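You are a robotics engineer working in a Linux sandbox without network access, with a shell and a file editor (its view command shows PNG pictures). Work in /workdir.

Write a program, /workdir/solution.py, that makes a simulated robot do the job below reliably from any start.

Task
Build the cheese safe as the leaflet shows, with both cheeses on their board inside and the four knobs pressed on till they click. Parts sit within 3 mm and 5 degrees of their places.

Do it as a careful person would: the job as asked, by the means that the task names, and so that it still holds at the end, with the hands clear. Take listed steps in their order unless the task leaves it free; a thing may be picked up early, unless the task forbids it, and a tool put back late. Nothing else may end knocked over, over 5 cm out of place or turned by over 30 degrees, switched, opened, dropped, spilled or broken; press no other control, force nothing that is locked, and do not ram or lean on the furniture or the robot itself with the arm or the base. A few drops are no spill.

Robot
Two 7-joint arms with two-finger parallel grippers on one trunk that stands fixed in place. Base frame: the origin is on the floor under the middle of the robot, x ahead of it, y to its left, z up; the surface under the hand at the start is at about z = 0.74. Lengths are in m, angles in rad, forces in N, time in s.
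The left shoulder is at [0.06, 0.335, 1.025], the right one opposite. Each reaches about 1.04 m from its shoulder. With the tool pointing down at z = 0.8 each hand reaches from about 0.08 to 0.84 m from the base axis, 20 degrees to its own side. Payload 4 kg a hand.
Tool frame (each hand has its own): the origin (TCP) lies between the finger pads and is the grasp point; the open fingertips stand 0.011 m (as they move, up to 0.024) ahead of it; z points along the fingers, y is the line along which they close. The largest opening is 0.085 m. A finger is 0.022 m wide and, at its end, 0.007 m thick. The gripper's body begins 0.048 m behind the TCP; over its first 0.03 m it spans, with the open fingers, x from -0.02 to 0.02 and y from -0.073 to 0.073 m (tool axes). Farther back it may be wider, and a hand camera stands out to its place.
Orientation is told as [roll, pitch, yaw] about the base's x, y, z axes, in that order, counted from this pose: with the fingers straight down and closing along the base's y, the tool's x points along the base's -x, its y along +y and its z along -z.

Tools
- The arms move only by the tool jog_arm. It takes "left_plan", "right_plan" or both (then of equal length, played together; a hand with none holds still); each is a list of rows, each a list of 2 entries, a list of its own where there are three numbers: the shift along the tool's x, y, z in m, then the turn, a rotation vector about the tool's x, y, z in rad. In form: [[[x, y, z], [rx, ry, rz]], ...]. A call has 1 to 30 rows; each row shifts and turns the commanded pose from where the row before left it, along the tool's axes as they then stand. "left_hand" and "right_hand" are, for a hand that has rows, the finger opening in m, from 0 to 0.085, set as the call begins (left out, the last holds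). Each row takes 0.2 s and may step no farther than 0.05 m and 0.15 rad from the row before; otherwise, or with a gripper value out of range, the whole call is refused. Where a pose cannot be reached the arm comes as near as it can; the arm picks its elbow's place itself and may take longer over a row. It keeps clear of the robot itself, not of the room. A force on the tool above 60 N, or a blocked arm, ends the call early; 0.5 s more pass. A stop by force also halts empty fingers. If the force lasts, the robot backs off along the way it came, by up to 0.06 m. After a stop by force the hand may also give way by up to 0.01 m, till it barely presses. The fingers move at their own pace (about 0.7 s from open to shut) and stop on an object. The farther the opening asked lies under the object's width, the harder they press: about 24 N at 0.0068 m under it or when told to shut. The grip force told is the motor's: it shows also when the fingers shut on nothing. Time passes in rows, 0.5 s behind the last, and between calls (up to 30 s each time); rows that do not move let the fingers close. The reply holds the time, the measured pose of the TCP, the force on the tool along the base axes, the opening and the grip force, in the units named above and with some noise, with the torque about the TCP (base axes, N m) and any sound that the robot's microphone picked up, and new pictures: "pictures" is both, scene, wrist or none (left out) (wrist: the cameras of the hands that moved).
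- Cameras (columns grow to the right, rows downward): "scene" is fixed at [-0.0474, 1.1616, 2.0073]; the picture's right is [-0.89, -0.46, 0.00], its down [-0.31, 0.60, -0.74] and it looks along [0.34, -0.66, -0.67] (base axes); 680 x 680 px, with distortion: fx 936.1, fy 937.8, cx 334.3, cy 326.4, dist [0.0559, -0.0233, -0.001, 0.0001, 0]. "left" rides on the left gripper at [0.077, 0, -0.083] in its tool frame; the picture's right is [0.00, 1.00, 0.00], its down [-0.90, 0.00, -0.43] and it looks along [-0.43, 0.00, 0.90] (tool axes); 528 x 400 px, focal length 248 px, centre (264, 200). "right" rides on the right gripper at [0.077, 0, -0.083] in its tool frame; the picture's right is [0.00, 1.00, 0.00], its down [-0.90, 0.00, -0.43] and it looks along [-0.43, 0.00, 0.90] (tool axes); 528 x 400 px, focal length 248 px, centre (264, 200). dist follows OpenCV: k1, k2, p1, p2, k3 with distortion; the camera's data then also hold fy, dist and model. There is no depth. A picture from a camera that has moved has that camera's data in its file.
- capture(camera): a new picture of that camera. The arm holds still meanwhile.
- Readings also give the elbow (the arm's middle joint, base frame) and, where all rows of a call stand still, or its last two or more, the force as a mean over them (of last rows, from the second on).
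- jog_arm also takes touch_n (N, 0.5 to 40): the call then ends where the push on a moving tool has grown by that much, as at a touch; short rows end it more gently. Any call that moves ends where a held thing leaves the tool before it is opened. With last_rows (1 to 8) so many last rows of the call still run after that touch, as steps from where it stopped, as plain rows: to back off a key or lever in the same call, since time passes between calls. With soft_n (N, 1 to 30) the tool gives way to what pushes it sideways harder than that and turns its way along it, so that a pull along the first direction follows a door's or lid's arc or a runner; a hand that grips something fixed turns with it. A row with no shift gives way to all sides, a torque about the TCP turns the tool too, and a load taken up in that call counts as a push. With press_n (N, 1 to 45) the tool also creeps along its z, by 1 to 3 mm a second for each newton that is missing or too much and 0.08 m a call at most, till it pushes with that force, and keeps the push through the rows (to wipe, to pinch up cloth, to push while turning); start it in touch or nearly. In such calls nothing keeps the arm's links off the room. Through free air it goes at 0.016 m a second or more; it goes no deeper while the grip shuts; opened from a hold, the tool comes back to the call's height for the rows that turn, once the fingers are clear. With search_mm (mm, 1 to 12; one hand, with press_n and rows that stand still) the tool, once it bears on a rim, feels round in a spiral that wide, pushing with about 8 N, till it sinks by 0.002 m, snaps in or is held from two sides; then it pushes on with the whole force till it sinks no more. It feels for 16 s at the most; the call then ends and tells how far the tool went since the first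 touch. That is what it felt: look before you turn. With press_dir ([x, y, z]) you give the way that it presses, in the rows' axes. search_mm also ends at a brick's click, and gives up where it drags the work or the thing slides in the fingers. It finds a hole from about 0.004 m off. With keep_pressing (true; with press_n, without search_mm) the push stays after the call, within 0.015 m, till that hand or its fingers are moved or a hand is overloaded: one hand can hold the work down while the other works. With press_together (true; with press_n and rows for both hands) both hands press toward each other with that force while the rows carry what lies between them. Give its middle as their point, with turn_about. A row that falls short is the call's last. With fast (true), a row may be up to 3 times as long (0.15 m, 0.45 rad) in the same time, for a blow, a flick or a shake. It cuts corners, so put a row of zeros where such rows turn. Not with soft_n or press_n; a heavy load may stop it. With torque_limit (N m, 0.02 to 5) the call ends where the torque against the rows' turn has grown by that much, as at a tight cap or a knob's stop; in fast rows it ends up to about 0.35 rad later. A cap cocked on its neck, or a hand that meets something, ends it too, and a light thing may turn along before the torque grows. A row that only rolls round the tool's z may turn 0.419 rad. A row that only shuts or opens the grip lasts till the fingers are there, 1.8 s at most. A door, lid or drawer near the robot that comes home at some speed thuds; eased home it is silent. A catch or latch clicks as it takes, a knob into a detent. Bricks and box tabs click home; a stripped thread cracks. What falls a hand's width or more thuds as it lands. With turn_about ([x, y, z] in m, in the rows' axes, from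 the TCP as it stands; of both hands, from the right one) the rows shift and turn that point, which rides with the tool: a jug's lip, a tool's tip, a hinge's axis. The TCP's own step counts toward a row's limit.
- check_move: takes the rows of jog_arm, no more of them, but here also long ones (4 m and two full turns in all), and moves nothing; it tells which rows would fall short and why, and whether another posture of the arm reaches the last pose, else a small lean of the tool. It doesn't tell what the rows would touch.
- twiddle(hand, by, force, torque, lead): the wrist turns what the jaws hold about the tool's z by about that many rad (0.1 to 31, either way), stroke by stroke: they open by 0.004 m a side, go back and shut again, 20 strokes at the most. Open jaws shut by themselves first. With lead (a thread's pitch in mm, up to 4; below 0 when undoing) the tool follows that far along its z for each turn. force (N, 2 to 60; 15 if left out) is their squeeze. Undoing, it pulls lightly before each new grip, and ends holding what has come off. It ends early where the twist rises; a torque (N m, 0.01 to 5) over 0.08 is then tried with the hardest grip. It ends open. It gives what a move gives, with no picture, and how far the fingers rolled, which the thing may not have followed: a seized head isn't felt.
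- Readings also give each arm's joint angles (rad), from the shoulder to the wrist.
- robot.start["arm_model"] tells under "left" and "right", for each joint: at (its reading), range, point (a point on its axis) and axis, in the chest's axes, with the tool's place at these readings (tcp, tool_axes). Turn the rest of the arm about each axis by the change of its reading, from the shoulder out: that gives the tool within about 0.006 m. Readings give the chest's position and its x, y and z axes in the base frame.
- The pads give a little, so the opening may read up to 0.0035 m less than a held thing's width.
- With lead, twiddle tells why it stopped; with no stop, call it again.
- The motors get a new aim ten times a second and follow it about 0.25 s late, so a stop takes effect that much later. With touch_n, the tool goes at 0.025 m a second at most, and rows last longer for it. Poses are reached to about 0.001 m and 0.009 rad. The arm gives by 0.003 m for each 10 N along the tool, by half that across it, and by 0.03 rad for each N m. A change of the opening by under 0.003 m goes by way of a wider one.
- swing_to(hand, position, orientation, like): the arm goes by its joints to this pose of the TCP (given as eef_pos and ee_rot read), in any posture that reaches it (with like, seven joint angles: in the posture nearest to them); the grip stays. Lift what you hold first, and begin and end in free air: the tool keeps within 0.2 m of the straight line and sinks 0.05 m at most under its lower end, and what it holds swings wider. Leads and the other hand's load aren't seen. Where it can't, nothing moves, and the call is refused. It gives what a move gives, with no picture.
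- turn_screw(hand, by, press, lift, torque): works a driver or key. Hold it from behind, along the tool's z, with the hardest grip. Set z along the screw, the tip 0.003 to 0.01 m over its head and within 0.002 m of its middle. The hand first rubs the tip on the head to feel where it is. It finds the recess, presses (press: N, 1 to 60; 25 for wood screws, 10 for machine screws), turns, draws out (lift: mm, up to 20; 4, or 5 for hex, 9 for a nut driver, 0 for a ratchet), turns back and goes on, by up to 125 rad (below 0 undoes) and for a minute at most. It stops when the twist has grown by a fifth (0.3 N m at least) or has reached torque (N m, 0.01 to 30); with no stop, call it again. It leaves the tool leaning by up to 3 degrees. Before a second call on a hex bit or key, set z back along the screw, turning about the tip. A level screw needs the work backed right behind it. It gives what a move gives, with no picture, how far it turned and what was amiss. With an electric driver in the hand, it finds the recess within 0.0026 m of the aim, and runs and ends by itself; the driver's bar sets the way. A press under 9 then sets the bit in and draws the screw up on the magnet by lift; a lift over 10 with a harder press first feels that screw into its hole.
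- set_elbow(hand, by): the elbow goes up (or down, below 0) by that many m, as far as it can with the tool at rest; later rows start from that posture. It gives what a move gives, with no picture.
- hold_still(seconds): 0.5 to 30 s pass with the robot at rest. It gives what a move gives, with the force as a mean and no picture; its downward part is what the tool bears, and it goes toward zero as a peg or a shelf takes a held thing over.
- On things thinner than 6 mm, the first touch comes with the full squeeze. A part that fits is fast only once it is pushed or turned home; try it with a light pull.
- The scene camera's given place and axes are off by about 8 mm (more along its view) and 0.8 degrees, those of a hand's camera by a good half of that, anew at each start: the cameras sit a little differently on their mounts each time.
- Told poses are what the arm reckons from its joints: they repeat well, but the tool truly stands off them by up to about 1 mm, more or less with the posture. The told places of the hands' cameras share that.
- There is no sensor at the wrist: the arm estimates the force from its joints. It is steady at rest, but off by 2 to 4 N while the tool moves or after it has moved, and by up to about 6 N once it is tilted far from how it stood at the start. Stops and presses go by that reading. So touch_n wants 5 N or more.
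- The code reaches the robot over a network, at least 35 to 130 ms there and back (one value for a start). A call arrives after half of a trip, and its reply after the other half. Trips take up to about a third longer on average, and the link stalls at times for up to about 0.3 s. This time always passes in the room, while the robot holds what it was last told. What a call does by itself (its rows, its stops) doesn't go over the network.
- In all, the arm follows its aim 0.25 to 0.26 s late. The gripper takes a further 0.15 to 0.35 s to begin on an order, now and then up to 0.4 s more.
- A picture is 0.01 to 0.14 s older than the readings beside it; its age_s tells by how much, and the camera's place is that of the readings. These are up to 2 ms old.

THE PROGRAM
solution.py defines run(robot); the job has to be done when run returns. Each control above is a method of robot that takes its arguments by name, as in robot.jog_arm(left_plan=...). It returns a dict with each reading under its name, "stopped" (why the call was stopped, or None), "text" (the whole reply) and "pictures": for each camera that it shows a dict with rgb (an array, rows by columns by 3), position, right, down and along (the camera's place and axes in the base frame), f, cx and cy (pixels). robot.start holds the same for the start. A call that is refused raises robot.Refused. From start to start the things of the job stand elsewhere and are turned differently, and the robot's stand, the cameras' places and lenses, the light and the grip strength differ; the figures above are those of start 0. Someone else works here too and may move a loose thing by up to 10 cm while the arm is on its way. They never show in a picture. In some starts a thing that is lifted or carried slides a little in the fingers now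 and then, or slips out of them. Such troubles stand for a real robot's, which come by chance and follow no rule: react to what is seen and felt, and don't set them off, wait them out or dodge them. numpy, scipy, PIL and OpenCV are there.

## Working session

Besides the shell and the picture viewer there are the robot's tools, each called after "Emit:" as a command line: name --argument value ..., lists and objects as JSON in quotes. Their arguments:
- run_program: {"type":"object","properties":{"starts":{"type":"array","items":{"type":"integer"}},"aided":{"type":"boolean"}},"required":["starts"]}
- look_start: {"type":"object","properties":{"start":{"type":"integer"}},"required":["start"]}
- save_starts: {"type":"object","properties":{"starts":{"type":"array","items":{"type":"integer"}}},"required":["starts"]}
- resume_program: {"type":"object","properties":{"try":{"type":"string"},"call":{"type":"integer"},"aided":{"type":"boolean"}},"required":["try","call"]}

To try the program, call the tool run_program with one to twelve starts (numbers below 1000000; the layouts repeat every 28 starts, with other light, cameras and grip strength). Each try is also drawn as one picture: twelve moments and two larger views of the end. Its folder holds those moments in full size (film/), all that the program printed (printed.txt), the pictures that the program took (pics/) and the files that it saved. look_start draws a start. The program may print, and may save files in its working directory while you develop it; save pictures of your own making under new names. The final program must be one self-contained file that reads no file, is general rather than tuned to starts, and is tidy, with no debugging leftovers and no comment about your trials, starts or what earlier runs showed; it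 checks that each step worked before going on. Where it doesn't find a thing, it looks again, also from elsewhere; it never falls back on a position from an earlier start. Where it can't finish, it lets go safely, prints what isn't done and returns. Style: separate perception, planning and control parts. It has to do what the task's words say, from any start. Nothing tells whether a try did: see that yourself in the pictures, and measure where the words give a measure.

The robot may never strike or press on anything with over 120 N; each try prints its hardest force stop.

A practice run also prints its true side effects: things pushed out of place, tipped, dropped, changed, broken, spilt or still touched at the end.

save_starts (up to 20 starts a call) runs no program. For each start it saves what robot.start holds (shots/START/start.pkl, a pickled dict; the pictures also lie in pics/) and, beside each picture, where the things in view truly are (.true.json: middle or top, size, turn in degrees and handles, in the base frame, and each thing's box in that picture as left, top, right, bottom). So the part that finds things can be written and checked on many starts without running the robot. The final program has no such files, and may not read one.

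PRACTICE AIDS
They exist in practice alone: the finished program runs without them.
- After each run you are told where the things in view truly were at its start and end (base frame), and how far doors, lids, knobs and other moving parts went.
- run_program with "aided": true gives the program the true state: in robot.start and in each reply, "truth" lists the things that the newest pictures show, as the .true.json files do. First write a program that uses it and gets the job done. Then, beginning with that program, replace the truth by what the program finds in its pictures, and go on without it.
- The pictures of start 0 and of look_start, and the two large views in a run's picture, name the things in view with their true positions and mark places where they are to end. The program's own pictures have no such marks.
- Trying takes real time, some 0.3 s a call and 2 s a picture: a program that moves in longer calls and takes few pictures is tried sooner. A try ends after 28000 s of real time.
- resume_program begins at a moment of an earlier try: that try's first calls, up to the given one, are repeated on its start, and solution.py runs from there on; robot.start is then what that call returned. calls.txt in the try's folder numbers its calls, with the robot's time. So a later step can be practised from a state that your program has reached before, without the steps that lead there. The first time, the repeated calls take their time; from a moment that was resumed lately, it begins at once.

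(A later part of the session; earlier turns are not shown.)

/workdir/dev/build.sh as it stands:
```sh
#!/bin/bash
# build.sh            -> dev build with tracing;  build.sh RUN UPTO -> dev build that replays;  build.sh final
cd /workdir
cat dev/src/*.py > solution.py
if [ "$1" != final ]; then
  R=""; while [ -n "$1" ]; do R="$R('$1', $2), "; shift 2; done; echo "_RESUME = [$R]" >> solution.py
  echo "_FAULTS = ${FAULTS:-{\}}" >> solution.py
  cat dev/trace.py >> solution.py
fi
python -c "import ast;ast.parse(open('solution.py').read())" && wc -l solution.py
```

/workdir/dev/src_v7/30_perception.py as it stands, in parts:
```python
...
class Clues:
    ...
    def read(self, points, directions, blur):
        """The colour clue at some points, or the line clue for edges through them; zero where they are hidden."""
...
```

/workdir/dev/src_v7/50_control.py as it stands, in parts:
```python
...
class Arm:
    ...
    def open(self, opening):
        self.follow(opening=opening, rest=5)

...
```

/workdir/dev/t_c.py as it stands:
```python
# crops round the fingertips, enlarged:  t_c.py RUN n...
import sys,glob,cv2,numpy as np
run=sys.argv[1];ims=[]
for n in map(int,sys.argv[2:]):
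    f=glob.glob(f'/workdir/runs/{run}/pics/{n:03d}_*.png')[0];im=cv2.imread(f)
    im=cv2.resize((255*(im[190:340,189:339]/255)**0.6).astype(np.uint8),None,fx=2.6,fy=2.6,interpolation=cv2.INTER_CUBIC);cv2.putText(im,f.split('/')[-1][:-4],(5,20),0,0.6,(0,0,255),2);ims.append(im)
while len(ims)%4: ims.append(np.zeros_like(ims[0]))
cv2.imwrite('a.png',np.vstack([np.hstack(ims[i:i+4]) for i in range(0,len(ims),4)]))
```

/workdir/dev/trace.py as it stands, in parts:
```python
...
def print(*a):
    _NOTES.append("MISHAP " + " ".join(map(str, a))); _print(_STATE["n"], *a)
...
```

```bash
cd /workdir/dev; sed -n 330,490p src/30_perception.py; sed -n 590,646p src/30_perception.py
```

```text
        return [place] + [pose(apply(place, self.shape.centre), attitude) @ pose(-self.shape.centre) for attitude in attitudes]


class Edges:
    """The edges that a view should show of some things, and the picture's contrast across each sample of them."""

    STEP = 0.5

    def __init__(self, view, things, others, reach):
        self.view = view
        rows = [np.empty((0, 6))]
        for thing in things:
            local = thing.shape.outline(apply(inverse(thing.pose), view.eye))
            points = apply(thing.pose, local[:, :3])
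            seen = view.shows(points, [other for other in (*things, *others) if other is not thing])
            rows.append(np.c_[points, local[:, 3:] @ thing.pose[:3, :3].T][seen])
        self.points, directions = np.hsplit(np.vstack(rows), 2)
        pixels = view.project(self.points)
        along = unit(view.project(self.points + 1e-4 * directions) - pixels)
        self.strokes = view.project(self.points[:, None] + np.array([-5 * MM, 5 * MM])[:, None] * directions[:, None])
        across = along[:, ::-1] * (-1, 1)
        self.slopes = np.stack([np.sum((view.project(self.points + 1e-5 * axis) - pixels) * across, axis=1) / 1e-5
                                for axis in (X, Y, Z)], axis=1)
        self.offsets = np.arange(-np.ceil(reach) - 1, np.ceil(reach) + 1.1, self.STEP)
        self.contrast = np.zeros((len(pixels), len(self.offsets)))
        if len(pixels):
            lines = pixels[:, None] + self.offsets[:, None] * across[:, None]
            colours = sum(sample(view.rgb, lines + shift * along[:, None]) for shift in (-1.5, -0.5, 0.5, 1.5)) / 4
            change = ndimage.gaussian_filter1d(colours, 1.2, axis=1, order=1) / self.STEP
            self.contrast = np.linalg.norm(change, axis=2) * view.framed(lines)
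        self.crests = np.zeros_like(self.contrast)
        left, middle, right = self.contrast[:, :-2], self.contrast[:, 1:-1], self.contrast[:, 2:]
        self.crests[:, 1:-1] = ((middle >= left) & (middle > right)) * middle ** 2 / (middle ** 2 + 8 ** 2)

    def jacobian(self, frame):
        """How the samples move across their edges, in pixels, as the things shift and turn along a frame's axes."""
        return np.c_[self.slopes @ frame[:3, :3], np.cross(self.points - frame[:3, 3], self.slopes) @ frame[:3, :3]]

    def nearest(self, expected, width):
        """For each sample the offset of the best edge near the expected offset, and how far it is trusted."""
        trust = self.crests * np.exp(-0.5 * ((self.offsets - expected[:, None]) / width) ** 2)
        rows, index = np.arange(len(trust)), np.clip(trust.argmax(axis=1), 1, len(self.offsets) - 2)
        left, middle, right = (self.contrast[rows, index + step] for step in (-1, 0, 1))
        fine = np.clip(0.5 * (left - right) / np.minimum(left - 2 * middle + right, -1e-9), -1, 1)
        return self.offsets[index] + self.STEP * fine, trust[rows, index]


def best_step(edges, jacobians, slack):
    """The step on a grid over the loosest directions that lays the most samples on edges."""
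    pixels = 2 * slack * np.sqrt(np.mean(np.vstack(jacobians) ** 2, axis=0))
    counts = np.clip(np.round(pixels / 1.5), 0, 8).astype(int)
    counts[np.argsort(pixels)[:2]] = 0
    while np.prod(2 * counts + 1) > 6000:
        counts[np.argmin(np.where(counts > 0, pixels / np.maximum(counts, 1), np.inf))] -= 1
    grid = np.array(list(itertools.product(*[np.arange(-n, n + 1) / max(n, 1) for n in counts])))
    blur = max(np.max(pixels / np.maximum(counts, 1) * (counts > 0)) / 2, 0.75)
    score = 0
    for edge, jacobian in zip(edges, jacobians):
        near = np.exp(-0.5 * ((edge.offsets[:, None] - edge.offsets) / blur) ** 2)
        chance = np.minimum(edge.crests @ near, 1)
        chance[:, [0, -1]] = 0
        index = np.round((jacobian @ (2 * slack * grid).T - edge.offsets[0]) / edge.STEP).astype(int)
        score = score + np.take_along_axis(chance, np.clip(index, 0, len(edge.offsets) - 1), axis=1).sum(axis=0)
    return 2 * slack * grid[np.argmax(score * (1 - 0.03 * np.sum(grid ** 2, axis=1)))]


def settle_on_edges(edges, jacobians, slack, drift, widths):
    """The step that lays the samples on their edges, by least squares; drift is how far things have come already."""
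    step, weight = np.zeros(len(slack)), min(1, 25 * len(slack) / sum(len(edge.points) for edge in edges))
    for width in widths:
        normal, pull = np.diag(slack ** -2.0), -drift / slack ** 2
        for edge, jacobian in zip(edges, jacobians):
            offsets, trust = edge.nearest(jacobian @ step, width)
            trust = trust * weight
            normal, pull = normal + jacobian.T @ (trust[:, None] * jacobian), pull + jacobian.T @ (trust * offsets)
        step = np.linalg.solve(normal, pull)
    return step


@dataclass
class Fit:
    """How things have to move to lie on their edges, the share of samples that then do, and their number.

    With too few samples in view a fit tells nothing: it is neither good nor bad.
    """
    change: np.ndarray
    support: float
    samples: int
    telling: bool = False

    @property
    def good(self):
        return self.telling and self.support > FOUND

    @property
    def bad(self):
        return self.telling and self.support <= FOUND

    @property
    def merit(self):
        return self.support * self.telling

    def after(self, start):
        """The same fit, for the things as they were before they were moved by start."""
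        return replace(self, change=self.change @ start)


def fit(things, views, others, frame, slack):
    """Fits things, as one rigid group, to the edges in some views."""
    drift, change = np.zeros(6), np.eye(4)
    size = max(np.linalg.norm(thing.skin - frame[:3, 3], axis=1).max() for thing in things)
    for widths in (None, (2, 1.5, 1, 1), (1, 0.7, 0.7, 0.7)):
        moved, edges = [thing.moved(change) for thing in things], []
        for view in views:
            scale = view.focal / np.linalg.norm(things[0].centre - view.eye)
            reach = 4 if widths else min(2.5 * scale * (slack[:3].max() + size * slack[3:].max()) + 3, 60)
            edges.append(Edges(view, moved, others, reach))
        samples = sum(len(edge.points) for edge in edges)
        if samples < 8:
            return Fit(np.eye(4), 0, samples)
        jacobians = [edge.jacobian(change @ frame) for edge in edges]
        step = settle_on_edges(edges, jacobians, slack, drift, widths) if widths else best_step(edges, jacobians, slack)
        drift, change = drift + step, change @ frame @ twist(step) @ inverse(frame)
    support = sum(edge.nearest(jacobian @ step, 0.8)[1].sum() for edge, jacobian in zip(edges, jacobians)) / samples
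    return Fit(change, support, samples, samples >= (14 if things[0].shape is KNOB else 25))


def calibrate(camera, views, groups):
    """Finds how a camera sits on its hand from groups of things seen from several sides; gives the groups' heights."""
    slack = np.r_[MOUNT, np.tile(ROUGHLY * (1, 1, 0.5, 1, 1, 1), len(groups))]
    frames = [group[0].pose for group in groups]
    camera.mount, sightings = np.eye(4), []
    for view, (index, group) in itertools.product(views, enumerate(groups)):
        found = fit(group, [view], sum(groups[:index] + groups[index + 1:], []), frames[index], ROUGHLY)
        if found.samples >= 60 and found.support > FOUND:
            sightings.append((view, index, inverse(view.told) @ found.change @ frames[index]))

    def placed(drift):
        return twist(drift[:6]), [frame @ twist(step) for frame, step in zip(frames, drift[6:].reshape(-1, 6))]

    def misfit(drift):
        mount, poses = placed(drift)
        errors = [(view.told @ mount @ seen - poses[index])[:3] * (0.06, 0.06, 0, 1) for view, index, seen in sightings]
        return np.r_[np.ravel(errors) / MM, drift / slack]

    drift = least_squares(misfit, np.zeros(len(slack)), loss="soft_l1", x_scale=slack).x
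    for widths in ((2, 2, 1.5, 1), (1, 0.7, 0.7)):
        camera.mount, poses = placed(drift)
        moved = [[thing.moved(now @ inverse(was)) for thing in group] for group, now, was in zip(groups, poses, frames)]
        edges, jacobians = [], []
        for view, index, _ in sightings:
            edges.append(Edges(view, moved[index], sum(moved[:index] + moved[index + 1:], []), 5))
            jacobian = np.zeros((len(edges[-1].points), len(groups) + 1, 6))
            jacobian[:, 0], jacobian[:, index + 1] = -edges[-1].jacobian(view.pose), edges[-1].jacobian(poses[index])
            jacobians.append(jacobian.reshape(-1, len(slack)))
        drift = drift + settle_on_edges(edges, jacobians, slack, drift, widths)
    camera.mount, poses = placed(drift)
    return [poses[index][2, 3] for _, index, _ in sightings]


class Bench:
            self.face_grooves(post, views)
        return missing

    def track(self, thing, views, lead=0.1):
        """Refits a thing, with all that it carries, near where it is thought to be."""
        if not (thing.holder or thing.fallen):
            self.move(thing, upright(*thing.pose[:2, 3], self.height, yaw_of(thing.pose)) @ inverse(thing.pose))
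        group = [member for member in self.family(thing) if member is thing or not member.astray]
        slacks = (SEATED, ASKEW) if thing.holder or thing.fallen else (UNMOVED, ON_TABLE)
        return self.accept(thing, *[fit(group, views, self.besides(*group), thing.pose, slack) for slack in slacks], lead)

    def track_held(self, thing, views, pads, rolls):
        """Refits a thing that may have rolled between the pads, slid down, or swung about them."""
        others, rounded = self.besides(thing), thing.shape.symmetry == 0
        firm = fit([thing], views, others, pads, ROLLED if rolls else HELD)
        slid = Fit(np.eye(4), 0, 0)
        for swings in [(0,)] if rounded else [(0, -0.15, 0.15), np.r_[-1.2:-0.25:0.15, 0.3:1.25:0.15]]:
            if max(firm.merit, slid.merit) < (0.55 if slid.samples else 0.85):
                for sink, swing in itertools.product((-6, 2, 10, 18, 26), swings):
                    start = turned(pose(-sink * MM * lane(pads)), swing * pads[:3, 1], pads[:3, 3])
                    found = fit([thing.moved(start)], views, others, pads, SUNK if rounded else SLID).after(start)
                    slid = max(slid, found, key=lambda found: found.merit)
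        return self.accept(thing, firm, slid)

    def accept(self, thing, likely, unlikely, lead=0.1):
        """Moves a thing by the likely fit, unless the other one is better by some lead; gives the chosen fit."""
        lead *= 0.5 if likely.bad else 1.5 if thing.holder else 1
        found = unlikely if unlikely.good and unlikely.support > likely.support + lead else likely
        if found.good:
            self.move(thing, found.change)
        return found

    def support_at(self, part, place, views):
        """How well the views agree with a part at a certain pose."""
        return fit([Thing(part.name, part.shape, place)], views, self.besides(part), place, SEATED).merit

    def track_guide(self, guide, drawn, view):
        """Refits a part that guides another, starting from its drawn place, if enough of it is in view."""
        change = drawn @ inverse(guide.pose)
        found = fit([guide.moved(change)], [view], self.besides(guide), drawn, SEATED)
        if found.good and found.samples >= 40:
            guide.pose = found.change @ drawn

    def discord(self, thing, view):
        """The fit of a thing, which one arm has measured, to a view from the other arm."""
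        group = self.family(thing)
        return fit(group, [view], self.besides(*group), pose(group[-1].centre), OTHER_ARM)

    def relocate(self, thing, views, distance):
        """Searches the views for a thing that has been moved by up to that distance; tells whether it is found."""
        group = self.family(thing)
        reach = distance + np.linalg.norm(thing.shape.size[:2]) / 2
        found = self.find(group, views, self.besides(*group), (thing.centre[:2] - reach, thing.centre[:2] + reach))
        if found.merit > LIKELY:
            self.move(thing, found.change)
        return found.merit > LIKELY
```

```bash
cd /workdir/dev; sed -n 1,175p src/45_planner.py
```

```text
@dataclass(eq=False)
class Grip:
    """Where the point between the pads sits in a thing's frame, and how wide the thing is there.

    A pinch takes a panel's rail from the flat side, with one fingertip down on the gauze; outward is
    the way along the tool's y to the other finger. For other grips it is zero.
    """
    pads: np.ndarray
    width: float
    opening: float
    cost: float = 0.0
    outward: int = 0

    @cached_property
    def tool(self):
        return self.pads @ inverse(pads_in_tool(self.width))

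    @cached_property
    def onset(self):
        """Where the tool is brought with open fingers; for a pinch just off the panel, with the outer finger ahead."""
        if not self.outward:
            return self.tool
        return turned(self.tool @ pose(-6 * MM * Z), self.outward * 7 * DEG * self.tool[:3, 0], apply(self.pads, 4 * MM * Z))


def pads_in_tool(width):
    return pose((fingertip(width) - 10 * MM) * Z)


def along_pads(change):
    """The part of a change, told in the tool's axes, that shut fingers leave free."""
    return pose(change[:3, 3] * (X + Z), turn(turn_vector(change[:3, :3]) * Y))


@dataclass(eq=False)
class Handling:
    """How a kind of part is gripped and how deep it goes into its seat; the measures are in mm."""
    name: str
    heights: tuple
    widths: tuple
    spare: float
    depth: float
    steepest: float = 60
    lean: float = 0

    def spread(self, heights, pitches, back=0.0):
        """Grips at headings all round a part; the later heights and the pitches that hide its foot cost more."""
        grips = []
        for (index, width), pitch, height in itertools.product(enumerate(self.widths), pitches, heights):
            pads = hand_pose(height * MM * Z, 2 * np.pi * index / len(self.widths), pitch * DEG) @ pose(-back * MM * Z)
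            cost = max(pitch - self.steepest, 0) / 20 + 0.2 * heights.index(height) + back / 20
            grips.append(Grip(pads, width * MM, (width + self.spare) * MM, cost))
        return grips

    def crosswise(self, *heights):
        """Grips from the side, as for a part that lies flat."""
        plain, pitches = replace(self, steepest=180, spare=10), np.r_[-130:-45:10, 50:135:10]
        return [grip for back in (0, 3) for grip in plain.spread(heights, pitches, back)]

    @cached_property
    def grips(self):
        """The grips by which the part goes into its seat."""
        return self.spread(self.heights, range(-40, 61, 5))

    @cached_property
    def rescues(self):
        """The grips by which it is taken up after a fall; those for posts and panels leave the top to the other hand."""
        shape = PARTS[self.name]
        if shape is POST:
            return self.crosswise(42, 32)
        if "panel" not in self.name:
            return replace(self, spare=13).spread(self.heights, np.r_[-40:66:5, 70:135:10], 4.5) + self.grips
        length, inset, grips = shape.size[0], (RAIL - 1) / 2 * MM, []
        rails = [(np.array([x, 0, inset]), -Z) for x in np.array([0, -0.18, 0.18, -0.32, 0.32]) * length]
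        rails += [(np.array([side * (length / 2 - inset), 0, 25 * MM]), side * X) for side in (-1, 1)]
        for index, (point, out) in enumerate(rails):
            for face, way in itertools.product((Y, -Y), (1, -1)):
                across = np.c_[np.cross(way * out, face), way * out, face]
                grips.append(Grip(pose(point - 9 * MM * face, across), RAIL * MM, 18 * MM, 0.8 + 0.08 * min(index, 5), way))
            for way, pitch, deep in itertools.product((1, -1), (-25, 0, 25), (7, 1)):
                edgeways = np.c_[np.cross(way * Y, -out), way * Y, -out] @ turn(pitch * DEG * Y)
                grips.append(Grip(pose(point - deep * MM * out, edgeways), 6 * MM, 22 * MM, 0.2 * (deep == 1)))
        return grips

    @cached_property
    def relays(self):
        """The grips by which it is moved to a better place on the table."""
        return self.crosswise(60, 45, 75, 28, 94) if self.name == "post" else self.rescues


HANDLING = {handling.name: handling for handling in (
    Handling("board", heights=(22, 26), widths=(44, 14) * 2, spare=24, depth=5),
    Handling("cheese", heights=(13.5, 17), widths=(44.5,) * 24, spare=22, depth=0),
    Handling("post", heights=(78, 88), widths=(22,) * 4, spare=14, depth=TENON, steepest=15),
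    Handling("short panel", heights=(68, 80), widths=(6, 6), spare=16, depth=90, steepest=5, lean=13 * DEG),
    Handling("long panel", heights=(68, 80), widths=(6, 6), spare=16, depth=90, steepest=5, lean=13 * DEG),
    Handling("roof", heights=(25, 32), widths=(32,) * 24, spare=24, depth=21),
    Handling("knob", heights=(14, 18), widths=(23,) * 24, spare=22, depth=12))}


@dataclass(eq=False)
class Seat:
    """A place for a part: its pose on the carrier (or on the table), and the seats whose parts guide it there."""
    name: str
    carrier: Thing
    offset: np.ndarray
    guides: tuple = ()
    part: Thing = None
    done: bool = False
    clicked: bool = False

    @property
    def drawn(self):
        """The pose for the part, as the leaflet draws it."""
        return self.carrier.pose @ self.offset if self.carrier else self.offset

    @property
    def goal(self):
        """The pose for the part, after where its guides really stand."""
        goal, guides = self.drawn, [guide for guide in self.guides if guide.part]
        if not guides:
            return goal
        tops = [guide.part.shape.size[2] * Z for guide in guides]
        meant = np.array([apply(guide.drawn, top) @ (1, 1j, 0) for guide, top in zip(guides, tops)])
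        found = np.array([apply(guide.part.pose, top) @ (1, 1j, 0) for guide, top in zip(guides, tops)])
        yaw = np.angle(np.vdot(meant - meant.mean(), found - found.mean()))
        shift = found.mean() - meant.mean()
        return shifted(turned(goal, yaw * Z, goal[:3, 3]), (shift.real, shift.imag, 0))

    @property
    def spins(self):
        """The turns about the upright with which the part may sit here."""
        ways = PARTS[self.name].symmetry if self.carrier else 0
        ways = 4 if self.carrier and self.carrier.shape is POST_RACK else ways
        return np.linspace(0, 2 * np.pi, ways or 24, endpoint=False)

    def spun(self, spin):
        goal = self.goal
        return turned(goal, spin * Z, apply(goal, PARTS[self.name].centre))

    @property
    def depth(self):
        """How far the part goes in."""
        if not self.carrier:
            return 0
        return (HANDLING[self.name].depth if self.carrier.shape is BASE else TENON) * MM

    @property
    def hover(self):
        """How far above its goal the part is clear of all that it has to pass."""
        return self.depth + (29 if self.guides and "panel" in self.name else 15) * MM

    def holds(self, part, distance=2.5 * MM, angle=4 * DEG):
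        """Whether a part is in this place."""
        error, shape = inverse(self.goal) @ part.pose, part.shape
        twisted = abs(wrapped(shape.symmetry * yaw_of(error))) / max(shape.symmetry, 1)
        return np.linalg.norm(apply(error, shape.centre) - shape.centre) < distance and max(tilt_of(error), twisted) < angle


def leaflet_seats(base):
    """The seats in the order of the leaflet's steps; within a step, the farthest comes first."""
    def seat(name, x, y, z, yaw=0.0, guides=()):
        return Seat(name, base, upright(x * MM, y * MM, z * MM, yaw), tuple(guides))

    def panel(name, index):
        ends = posts[index - 1], posts[index]
        return seat(name, *(CORNERS[index - 1] + CORNERS[index]) / 2, BASE_TOP, (index + 1) * np.pi / 2, ends)

    eaves = BASE_TOP - TENON + POST_TOP
    board = [seat("board", 0, 0, BASE_TOP)]
    cheeses = [seat("cheese", x, 0, BASE_TOP + 8, guides=board) for x in (-34, 34)]
    posts = [seat("post", *at, BASE_TOP - TENON, index * np.pi / 2) for index, at in enumerate(CORNERS)]
    knobs = [seat("knob", *at, eaves + PLATE, guides=[post]) for at, post in zip(CORNERS, posts)]
```

```bash
cd /workdir/dev; cat > kn.py <<'E'
import sys,glob,re
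rows=[]
for d in sorted(sum((glob.glob(f'/workdir/runs/{r}_*') for r in sys.argv[1:]),[])):
    try: L=open(d+'/notes.txt').read().split('\nPLAN ')[1:]
    except: continue
    for b in L:
        if not b.startswith('knob') or '\nVIA' in b[:200]: continue
        head=b.split('\n')[0].split()
        holds=re.findall(r'HOLD d\[(.*?)\] r\[(.*?)\]',b)
        ins=re.findall(r'INSERT knob off \[(.*?)\]',b)
        mis=re.findall(r'MISHAP (.{25})',b)
        pushes=[(int(m.group(1)),'snap' in m.group(2)) for m in re.finditer(r'uch_n=(7|10|14) (.*)',b.split('HOLD')[3] if len(holds)>=3 else '')]
        h=holds[min(2,len(holds)-1)] if holds else ('','')
        rows.append((int(head[3]),f"{d[-3:]} {head[1][0]} p{head[3]:>3} hold {' '.join(h[0].split()):16} r {' '.join(h[1].split()):16} off {' '.join(ins[0].split()) if ins else '':16} {''.join('S' if s else '.' for _,s in pushes[:3])} {mis[:2] or ''}"))
for _,r in sorted(rows): print(r)
E
python kn.py 025 029 032 | cut -c1-150
```

```text
179 r p-10 hold 0.3 -0.1 0.3     r -2. -4. 0.       off                  .. ["the knob doesn't go in; t", "the knob isn't to be made"]
169 r p -5 hold 1.1 -0.1 -1.5    r -36. -8. -0.     off 0.4 0. 1.8       S 
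175 r p -5 hold 0.2 -0.2 -0.2    r -0. -12. 0.      off 0.1 0.4 1.6      S 
112 l p  0 hold                  r                  off                   ['the knob fell out of the ']
112 l p  0 hold -1.9 -1.1 -0.4   r 15. -32. 0.      off 0.5 0.3 2.       S 
113 r p  0 hold -0.3 -0.2 -0.2   r 20. -8. 0.       off 1.1 0.5 1.7      S 
113 r p  0 hold 0.1 -0. -0.9     r 11. -13. 0.      off 0.6 0.2 0.2      S 
113 r p  0 hold 0.4 0.1 -0.7     r 13. -10. 0.      off 1.2 0.3 1.8      S 
114 r p  0 hold -0.2 -0.2 -0.7   r 13. -16. 0.      off 0.8 0.5 1.3      S 
116 l p  0 hold -1.2 -0.9 0.2    r -7. -14. 0.      off 0.5 0.2 1.7      S 
116 l p  0 hold -2.1 -0.8 -0.3   r 16. -20. -1.     off 0.1 0.4 0.6      S 
127 l p  0 hold 0.4 1.4 1.3      r -1. -10. -0.     off -0.6 -0.7 0.5    S 
129 l p  0 hold -0.4 -1.3 -1.5   r -12. 10. -0.     off 0.4 0.1 1.1      S 
130 l p  0 hold -1.5 0.5 0.9     r -12. -32. 1.     off 0.8 -0.5 0.6     S 
152 r p  0 hold                  r                  off                   ['the fingers missed the kn']
152 r p  0 hold 0.5 -0.5 -1.9    r 2. -18. 0.       off 0.6 1. 2.2       S 
153 l p  0 hold 0.3 0.6 -0.2     r 13. -26. 0.      off 0.7 0.4 2.       S 
153 l p  0 hold 0.5 -0.4 0.9     r 11. -15. 0.      off 0.3 -0.1 1.7     S 
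153 r p  0 hold 1. -0.1 -0.8     r -1. -15. -0.     off 0.6 -0.1 1.3     S 
154 l p  0 hold -1. 0.7 0.7      r -2. -23. -0.     off 0.6 -0.1 0.5     S 
154 l p  0 hold 0.2 -0.6 9.8     r 0. -22. 0.       off 0.2 -0.7 1.3     S 
155 l p  0 hold                  r                  off                   ['the knob fell out of the ']
157 r p  0 hold -0. 0.2 0.1      r -5. -14. 0.      off 0.4 -0. 0.6      S.. 
157 r p  0 hold 0.2 0. -0.3      r 4. -8. -0.       off 0.9 0.3 -0.6     S 
158 l p  0 hold -2.2 -0.9 0.3    r 4. -29. -0.      off 0.3 -0.7 1.1     S 
163 l p  0 hold -0.4 1.2 -0.6    r 28. -2. -0.      off 0.7 -0.3 2.2     S 
163 l p  0 hold 0.2 0.7 -0.4     r 9. 4. 0.         off 0.7 -0.9 1.9     S 
163 l p  0 hold 0.3 -0.8 -0.2    r 1. -2. -0.       off 0. -0.1 1.6      S 
168 l p  0 hold 0.7 1.4 0.6      r 14. -14. 0.      off 0.4 -0. 0.6      S 
168 l p  0 hold 0.7 1.5 0.2      r 13. -14. -0.     off 0.7 -1. 0.3      S 
169 r p  0 hold                  r                  off                   ["the knob isn't where it w"]
169 r p  0 hold 0.3 0.3 -1.3     r -10. -1. -0.     off 1.1 0.8 2.2      S 
169 r p  0 hold 1.8 0.2 -1.      r -8. 2. -0.       off 0.4 0.8 2.4      S 
170 r p  0 hold 0.2 -0.4 -1.2    r -2. -24. 0.      off 0.7 0.6 1.1      S 
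171 l p  0 hold 0.5 0.9 -0.2     r 2. -38. 0.       off 0.2 0.5 0.8      S 
171 r p  0 hold -0.3 0.5 0.9     r -7. -13. -0.     off 0.5 0.2 0.2      S 
172 l p  0 hold 0.9 0.8 -0.3     r -3. -28. -0.     off 0.9 -0.4 1.5     S 
172 l p  0 hold 1.3 1.4 0.3      r 8. -3. -0.       off 0.9 -0. 1.2      S 
172 r p  0 hold 0.5 -0.1 -0.2    r -7. 11. -0.      off 0.3 -0.5 1.1     S 
173 l p  0 hold -0.2 -1.4 -0.4   r -27. 6. 0.       off -0. -1.1 1.7     S 
173 l p  0 hold -1. -0.8 0.      r 13. -41. 0.      off 0.5 0.1 0.9      S 
173 l p  0 hold -1.1 -1.5 1.3    r -20. -23. 0.     off 0.3 -0.9 0.8     S 
173 r p  0 hold 0. -0. -1.2      r 14. -6. 0.       off 0.2 0.5 1.9      S 
175 r p  0 hold 0.9 0.1 -1.6     r 19. -17. 0.      off 0.5 0. 2.        S 
176 r p  0 hold -0.2 -0.2 -0.4   r 4. -9. 0.        off 0.2 0.6 0.8      S 
176 r p  0 hold -0.5 -0.1 -0.2   r 11. -11. -0.     off 1.2 0.4 1.2      S 
177 l p  0 hold -1. 1.3 1.5      r 15. -16. 0.      off 0.7 0.2 1.1      S 
179 l p  0 hold -0.3 1.1 0.2     r 9. -17. -0.      off 1. 0.5 0.3       S 
179 l p  0 hold 0. 1.2 0.6       r -10. -23. -0.    off -0.8 -0.6 0.5    S 
179 r p  0 hold -0. 0.5 0.6      r 1. -9. 0.        off 0.6 0.1 0.4      S 
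179 r p  0 hold -0.1 -0. -0.8    r -15. 2. -0.      off 0.8 -0.9 1.1     S 
116 l p  5 hold                  r                  off                   ['the knob fell out of the ']
127 l p  5 hold 1. 0.2 0.3       r 2. -26. -0.      off 0.8 -0.8 1.2     S 
152 l p  5 hold                  r                  off                   ['the knob fell out of the ']
154 l p  5 hold -0. -0.7 -0.1    r -15. -36. 0.     off 0.3 -0.6 1.9     S 
155 l p  5 hold -0.2 -1. -1.     r -14. -38. 0.     off 1.1 -0.7 2.1     S 
160 l p  5 hold 0.9 0.8 -0.2     r 7. -3. 0.        off 1. -0.8 1.8      S 
161 r p  5 hold -2.5 0.4 11.     r -12. -19. -0.    off 0. 0.2 0.9       S 
163 r p  5 hold 0.8 0.1 -0.5     r 9. -18. 0.       off 1.2 0.1 2.2      S 
171 r p  5 hold 1.4 0.2 0.       r 5. -23. 0.       off 0.6 0.3 0.2      S 
172 l p  5 hold                  r                  off                   ['the knob fell out of the ']
172 l p  5 hold 0.4 1.2 0.1      r 0. -10. -0.      off 1. -0.8 1.7      S 
174 l p  5 hold 0.5 -1. -1.7     r -0. -23. -1.     off 0.5 -0.5 2.      S 
175 l p  5 hold -0.8 -1.4 0.3    r -14. -34. 0.     off -0.2 -0.3 1.     S 
177 l p  5 hold -0.2 1.5 0.5     r 7. -22. 0.       off 0.4 0.2 1.7      S 
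177 l p  5 hold -0.5 1.1 1.      r -6. -4. -0.      off -0.4 -0.5 1.6    S 
178 l p  5 hold -0.3 -0.1 0.5    r -1. -39. 0.      off -0. -0.1 0.3     S 
112 l p 10 hold -0.8 -1.7 -0.9   r -66. -18. 0.     off 0.6 -0.5 1.5     S 
114 l p 10 hold 0.6 -1.5 -1.     r -4. -17. 0.      off 0.7 -1.2 2.3     S 
120 l p 10 hold -0.8 0.7 -0.4    r -114. -8. 0.     off                   ["the knob can't be put in;"]
129 r p 10 hold 0. -0.6 -0.6     r -3. -10. 0.      off 0.8 0.1 1.7      S 
130 l p 10 hold 0.3 -0.1 0.1     r -1. -27. 0.      off 0.7 -0.4 1.5     S 
130 l p 10 hold 0.7 1.2 1.       r 0. -22. -0.      off 0.6 -0.4 1.4     S 
136 r p 10 hold 0. -0.2 -1.      r -4. -22. 0.      off 0.6 0.6 1.8      S 
152 r p 10 hold 1.4 -0.5 -1.     r -9. -18. 0.      off 0.3 0.9 2.3      S 
154 l p 10 hold 0. 0.1 -0.3      r 2. -34. -0.      off 1.2 -0.2 0.8     S 
157 r p 10 hold -0.5 -0.2 -0.2   r -18. -13. -0.    off 0.6 0.4 1.5      S 
158 l p 10 hold -1. -1.1 0.6     r 1. -30. -0.      off 1.3 -0.9 0.2     S 
158 l p 10 hold 0. -1. 1.        r 4. -30. 0.       off 0.3 -0.4 0.3     S 
161 l p 10 hold 0.8 -0.9 -0.8    r -3. -26. 0.      off 0.3 -0.6 2.3     S 
161 l p 10 hold 1.9 -0.2 -0.9    r -3. -22. -0.     off 0.4 -1.2 1.7     S 
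168 l p 10 hold 1.2 1.1 0.7      r -0. -19. -0.     off 0.3 -0.3 1.2     S 
170 l p 10 hold 0.5 -0.3 -1.8    r -1. -10. 0.      off 0.3 -0.5 0.6     S 
174 l p 10 hold -0.9 -1.7 -0.1   r -6. -9. 0.       off 0.6 -0.6 1.9     S 
178 l p 10 hold -0.1 -0.4 0.9    r -2. -24. -0.     off 0.9 -1.3 -0.1    S 
112 l p 15 hold 1.1 -0.8 -0.6    r 3. -17. 0.       off 0.9 -0.4 1.9     S ['no knob can be brought to', 'no knob can be brought to']
120 r p 15 hold -0.3 -0.2 -0.3   r -8. -13. -0.     off 0.4 0.4 0.8      S 
127 l p 15 hold 1. 1.3 0.8       r 14. -16. -0.     off 0.5 -0.7 1.1     S 
129 l p 15 hold -0.1 -0.9 -0.6   r -10. -10. 0.     off 0.4 -0.7 2.      S 
129 r p 15 hold 0.5 -0.4 -0.6    r -5. -16. 0.      off 1.7 0.3 1.7      S 
136 l p 15 hold -0.6 -1.2 -0.8   r -3. -12. 0.      off 0.3 -0.9 2.2     S 
136 l p 15 hold 0.5 -1.1 -0.7    r -5. -7. 0.       off -0. -0.1 1.9     S 
153 l p 15 hold                  r                  off                   ['the knob fell out of the ']
153 l p 15 hold -1.7 0. 9.       r -11. -17. 0.     off 0. -0.6 1.4      S 
155 l p 15 hold 0.6 0.1 -0.5     r 186. -1. -0.     off -0.4 -0.6 2.4    S 
157 l p 15 hold                  r                  off                   ['the knob fell out of the ']
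157 r p 15 hold                  r                  off                   ['the knob fell out of the ']
161 l p 15 hold -0.1 0. 0.2      r 224. -17. -1.    off 0.2 -0.8 1.6     S 
171 l p 15 hold 0.6 -0.9 0.1     r -23. -2. 0.      off -0.6 -0.5 0.2    S 
176 r p 15 hold                  r                  off                   ['the knob fell out of the ']
177 r p 15 hold 0.1 0.3 -1.6     r -6. -13. -0.     off 0.7 -0.1 1.9     S 
178 l p 15 hold -1. -0.1 1.1     r -2. -14. 0.      off 0. -0.1 1.1      S 
113 l p 20 hold -0.5 -0.8 0.7    r -25. -13. 0.     off -0. -0. 0.6      S 
114 l p 20 hold 0.5 -1.6 -0.6    r -9. -5. 0.       off 0.6 -0.6 1.3     S 
114 l p 20 hold 0.7 -1.5 -0.7    r -23. -4. -0.     off 0.4 -0.7 2.1     S 
127 l p 20 hold 0.8 0.6 1.5      r -16. -1. -0.     off -1. -1.1 1.2     S 
152 l p 20 hold 0.3 -0.1 0.1     r 0. -1. -0.       off 0.5 -0.6 0.9     S 
152 l p 20 hold 0.6 1. -0.2      r 18. 1. -0.       off 0.6 -0.3 1.9     S 
155 l p 20 hold -0.4 0. -0.5     r -26. -5. -0.     off -0.9 -0.2 0.9    S ['no knob can be brought to', 'no knob can be brought to']
157 l p 20 hold 0.5 0.3 0.5      r -44. -1. -0.     off 0.6 -0.2 0.6     S 
168 l p 20 hold -1.8 0.7 1.1     r -17. -2. -0.     off 0. -0.4 0.2      S 
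169 l p 20 hold -0.1 0.7 -0.1    r -3. -9. -0.      off 1.2 0.5 0.4      S 
170 l p 20 hold -0.6 -0.2 0.6    r -40. -14. 0.     off 0.3 -0.2 0.3     S 
170 r p 20 hold -0.1 -0.2 1.     r 73. -30. 0.      off -0.1 0.4 -1.1    S 
174 l p 20 hold -0.3 -1.1 -1.1   r 20. -2. 0.       off 0.2 -1.2 2.3     S 
175 r p 20 hold 0.3 -0.2 -1.1    r 20. 3. 0.        off 0.4 0. 1.3       S 
176 l p 20 hold 0.3 -0.7 0.      r -14. 3. -0.      off 1.1 -0.5 1.8     S 
178 l p 20 hold -0.4 -0.5 0.7    r 15. -4. -0.      off 0.4 -0.9 0.1     S 
130 r p 25 hold 0.1 0.4 -0.6     r 26. -11. -0.     off 1.5 0.7 2.6      S 
158 l p 25 hold -1.2 -1.2 1.2    r -27. -40. -0.    off -0.3 -1. -0.8    S 
160 l p 25 hold                  r                  off                   ['the knob fell out of the ']
160 r p 25 hold -0.3 0.2 1.8     r -55. -42. -0.    off 0.5 0.5 -0.7     S 
136 l p 30 hold                  r                  off                   ['the knob fell out of the ']
174 l p 30 hold -1.3 -1.5 -0.8   r -3. 4. -0.       off -0.1 -0.6 0.7    S 
120 l p 35 hold -0.5 -0. 0.1     r 0. 2. -0.        off 1. -0.3 1.5      S 
136 l p 35 hold 0. 0. 0.6        r -0. -0. -0.      off -0.1 -0.6 -0.4   S 
176 l p 35 hold -0.9 -0.8 -0.2   r -1. -1. 0.       off -0.6 -0.5 0.5    S.. 
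176 l p 35 hold -1.4 -0.9 -0.5   r -4. 4. 0.        off 1.9 -2.2 2.2     .. ["the knob didn't click; lo"]
```

```bash
cd /workdir; dev/build.sh
```

```text
2680 solution.py
```

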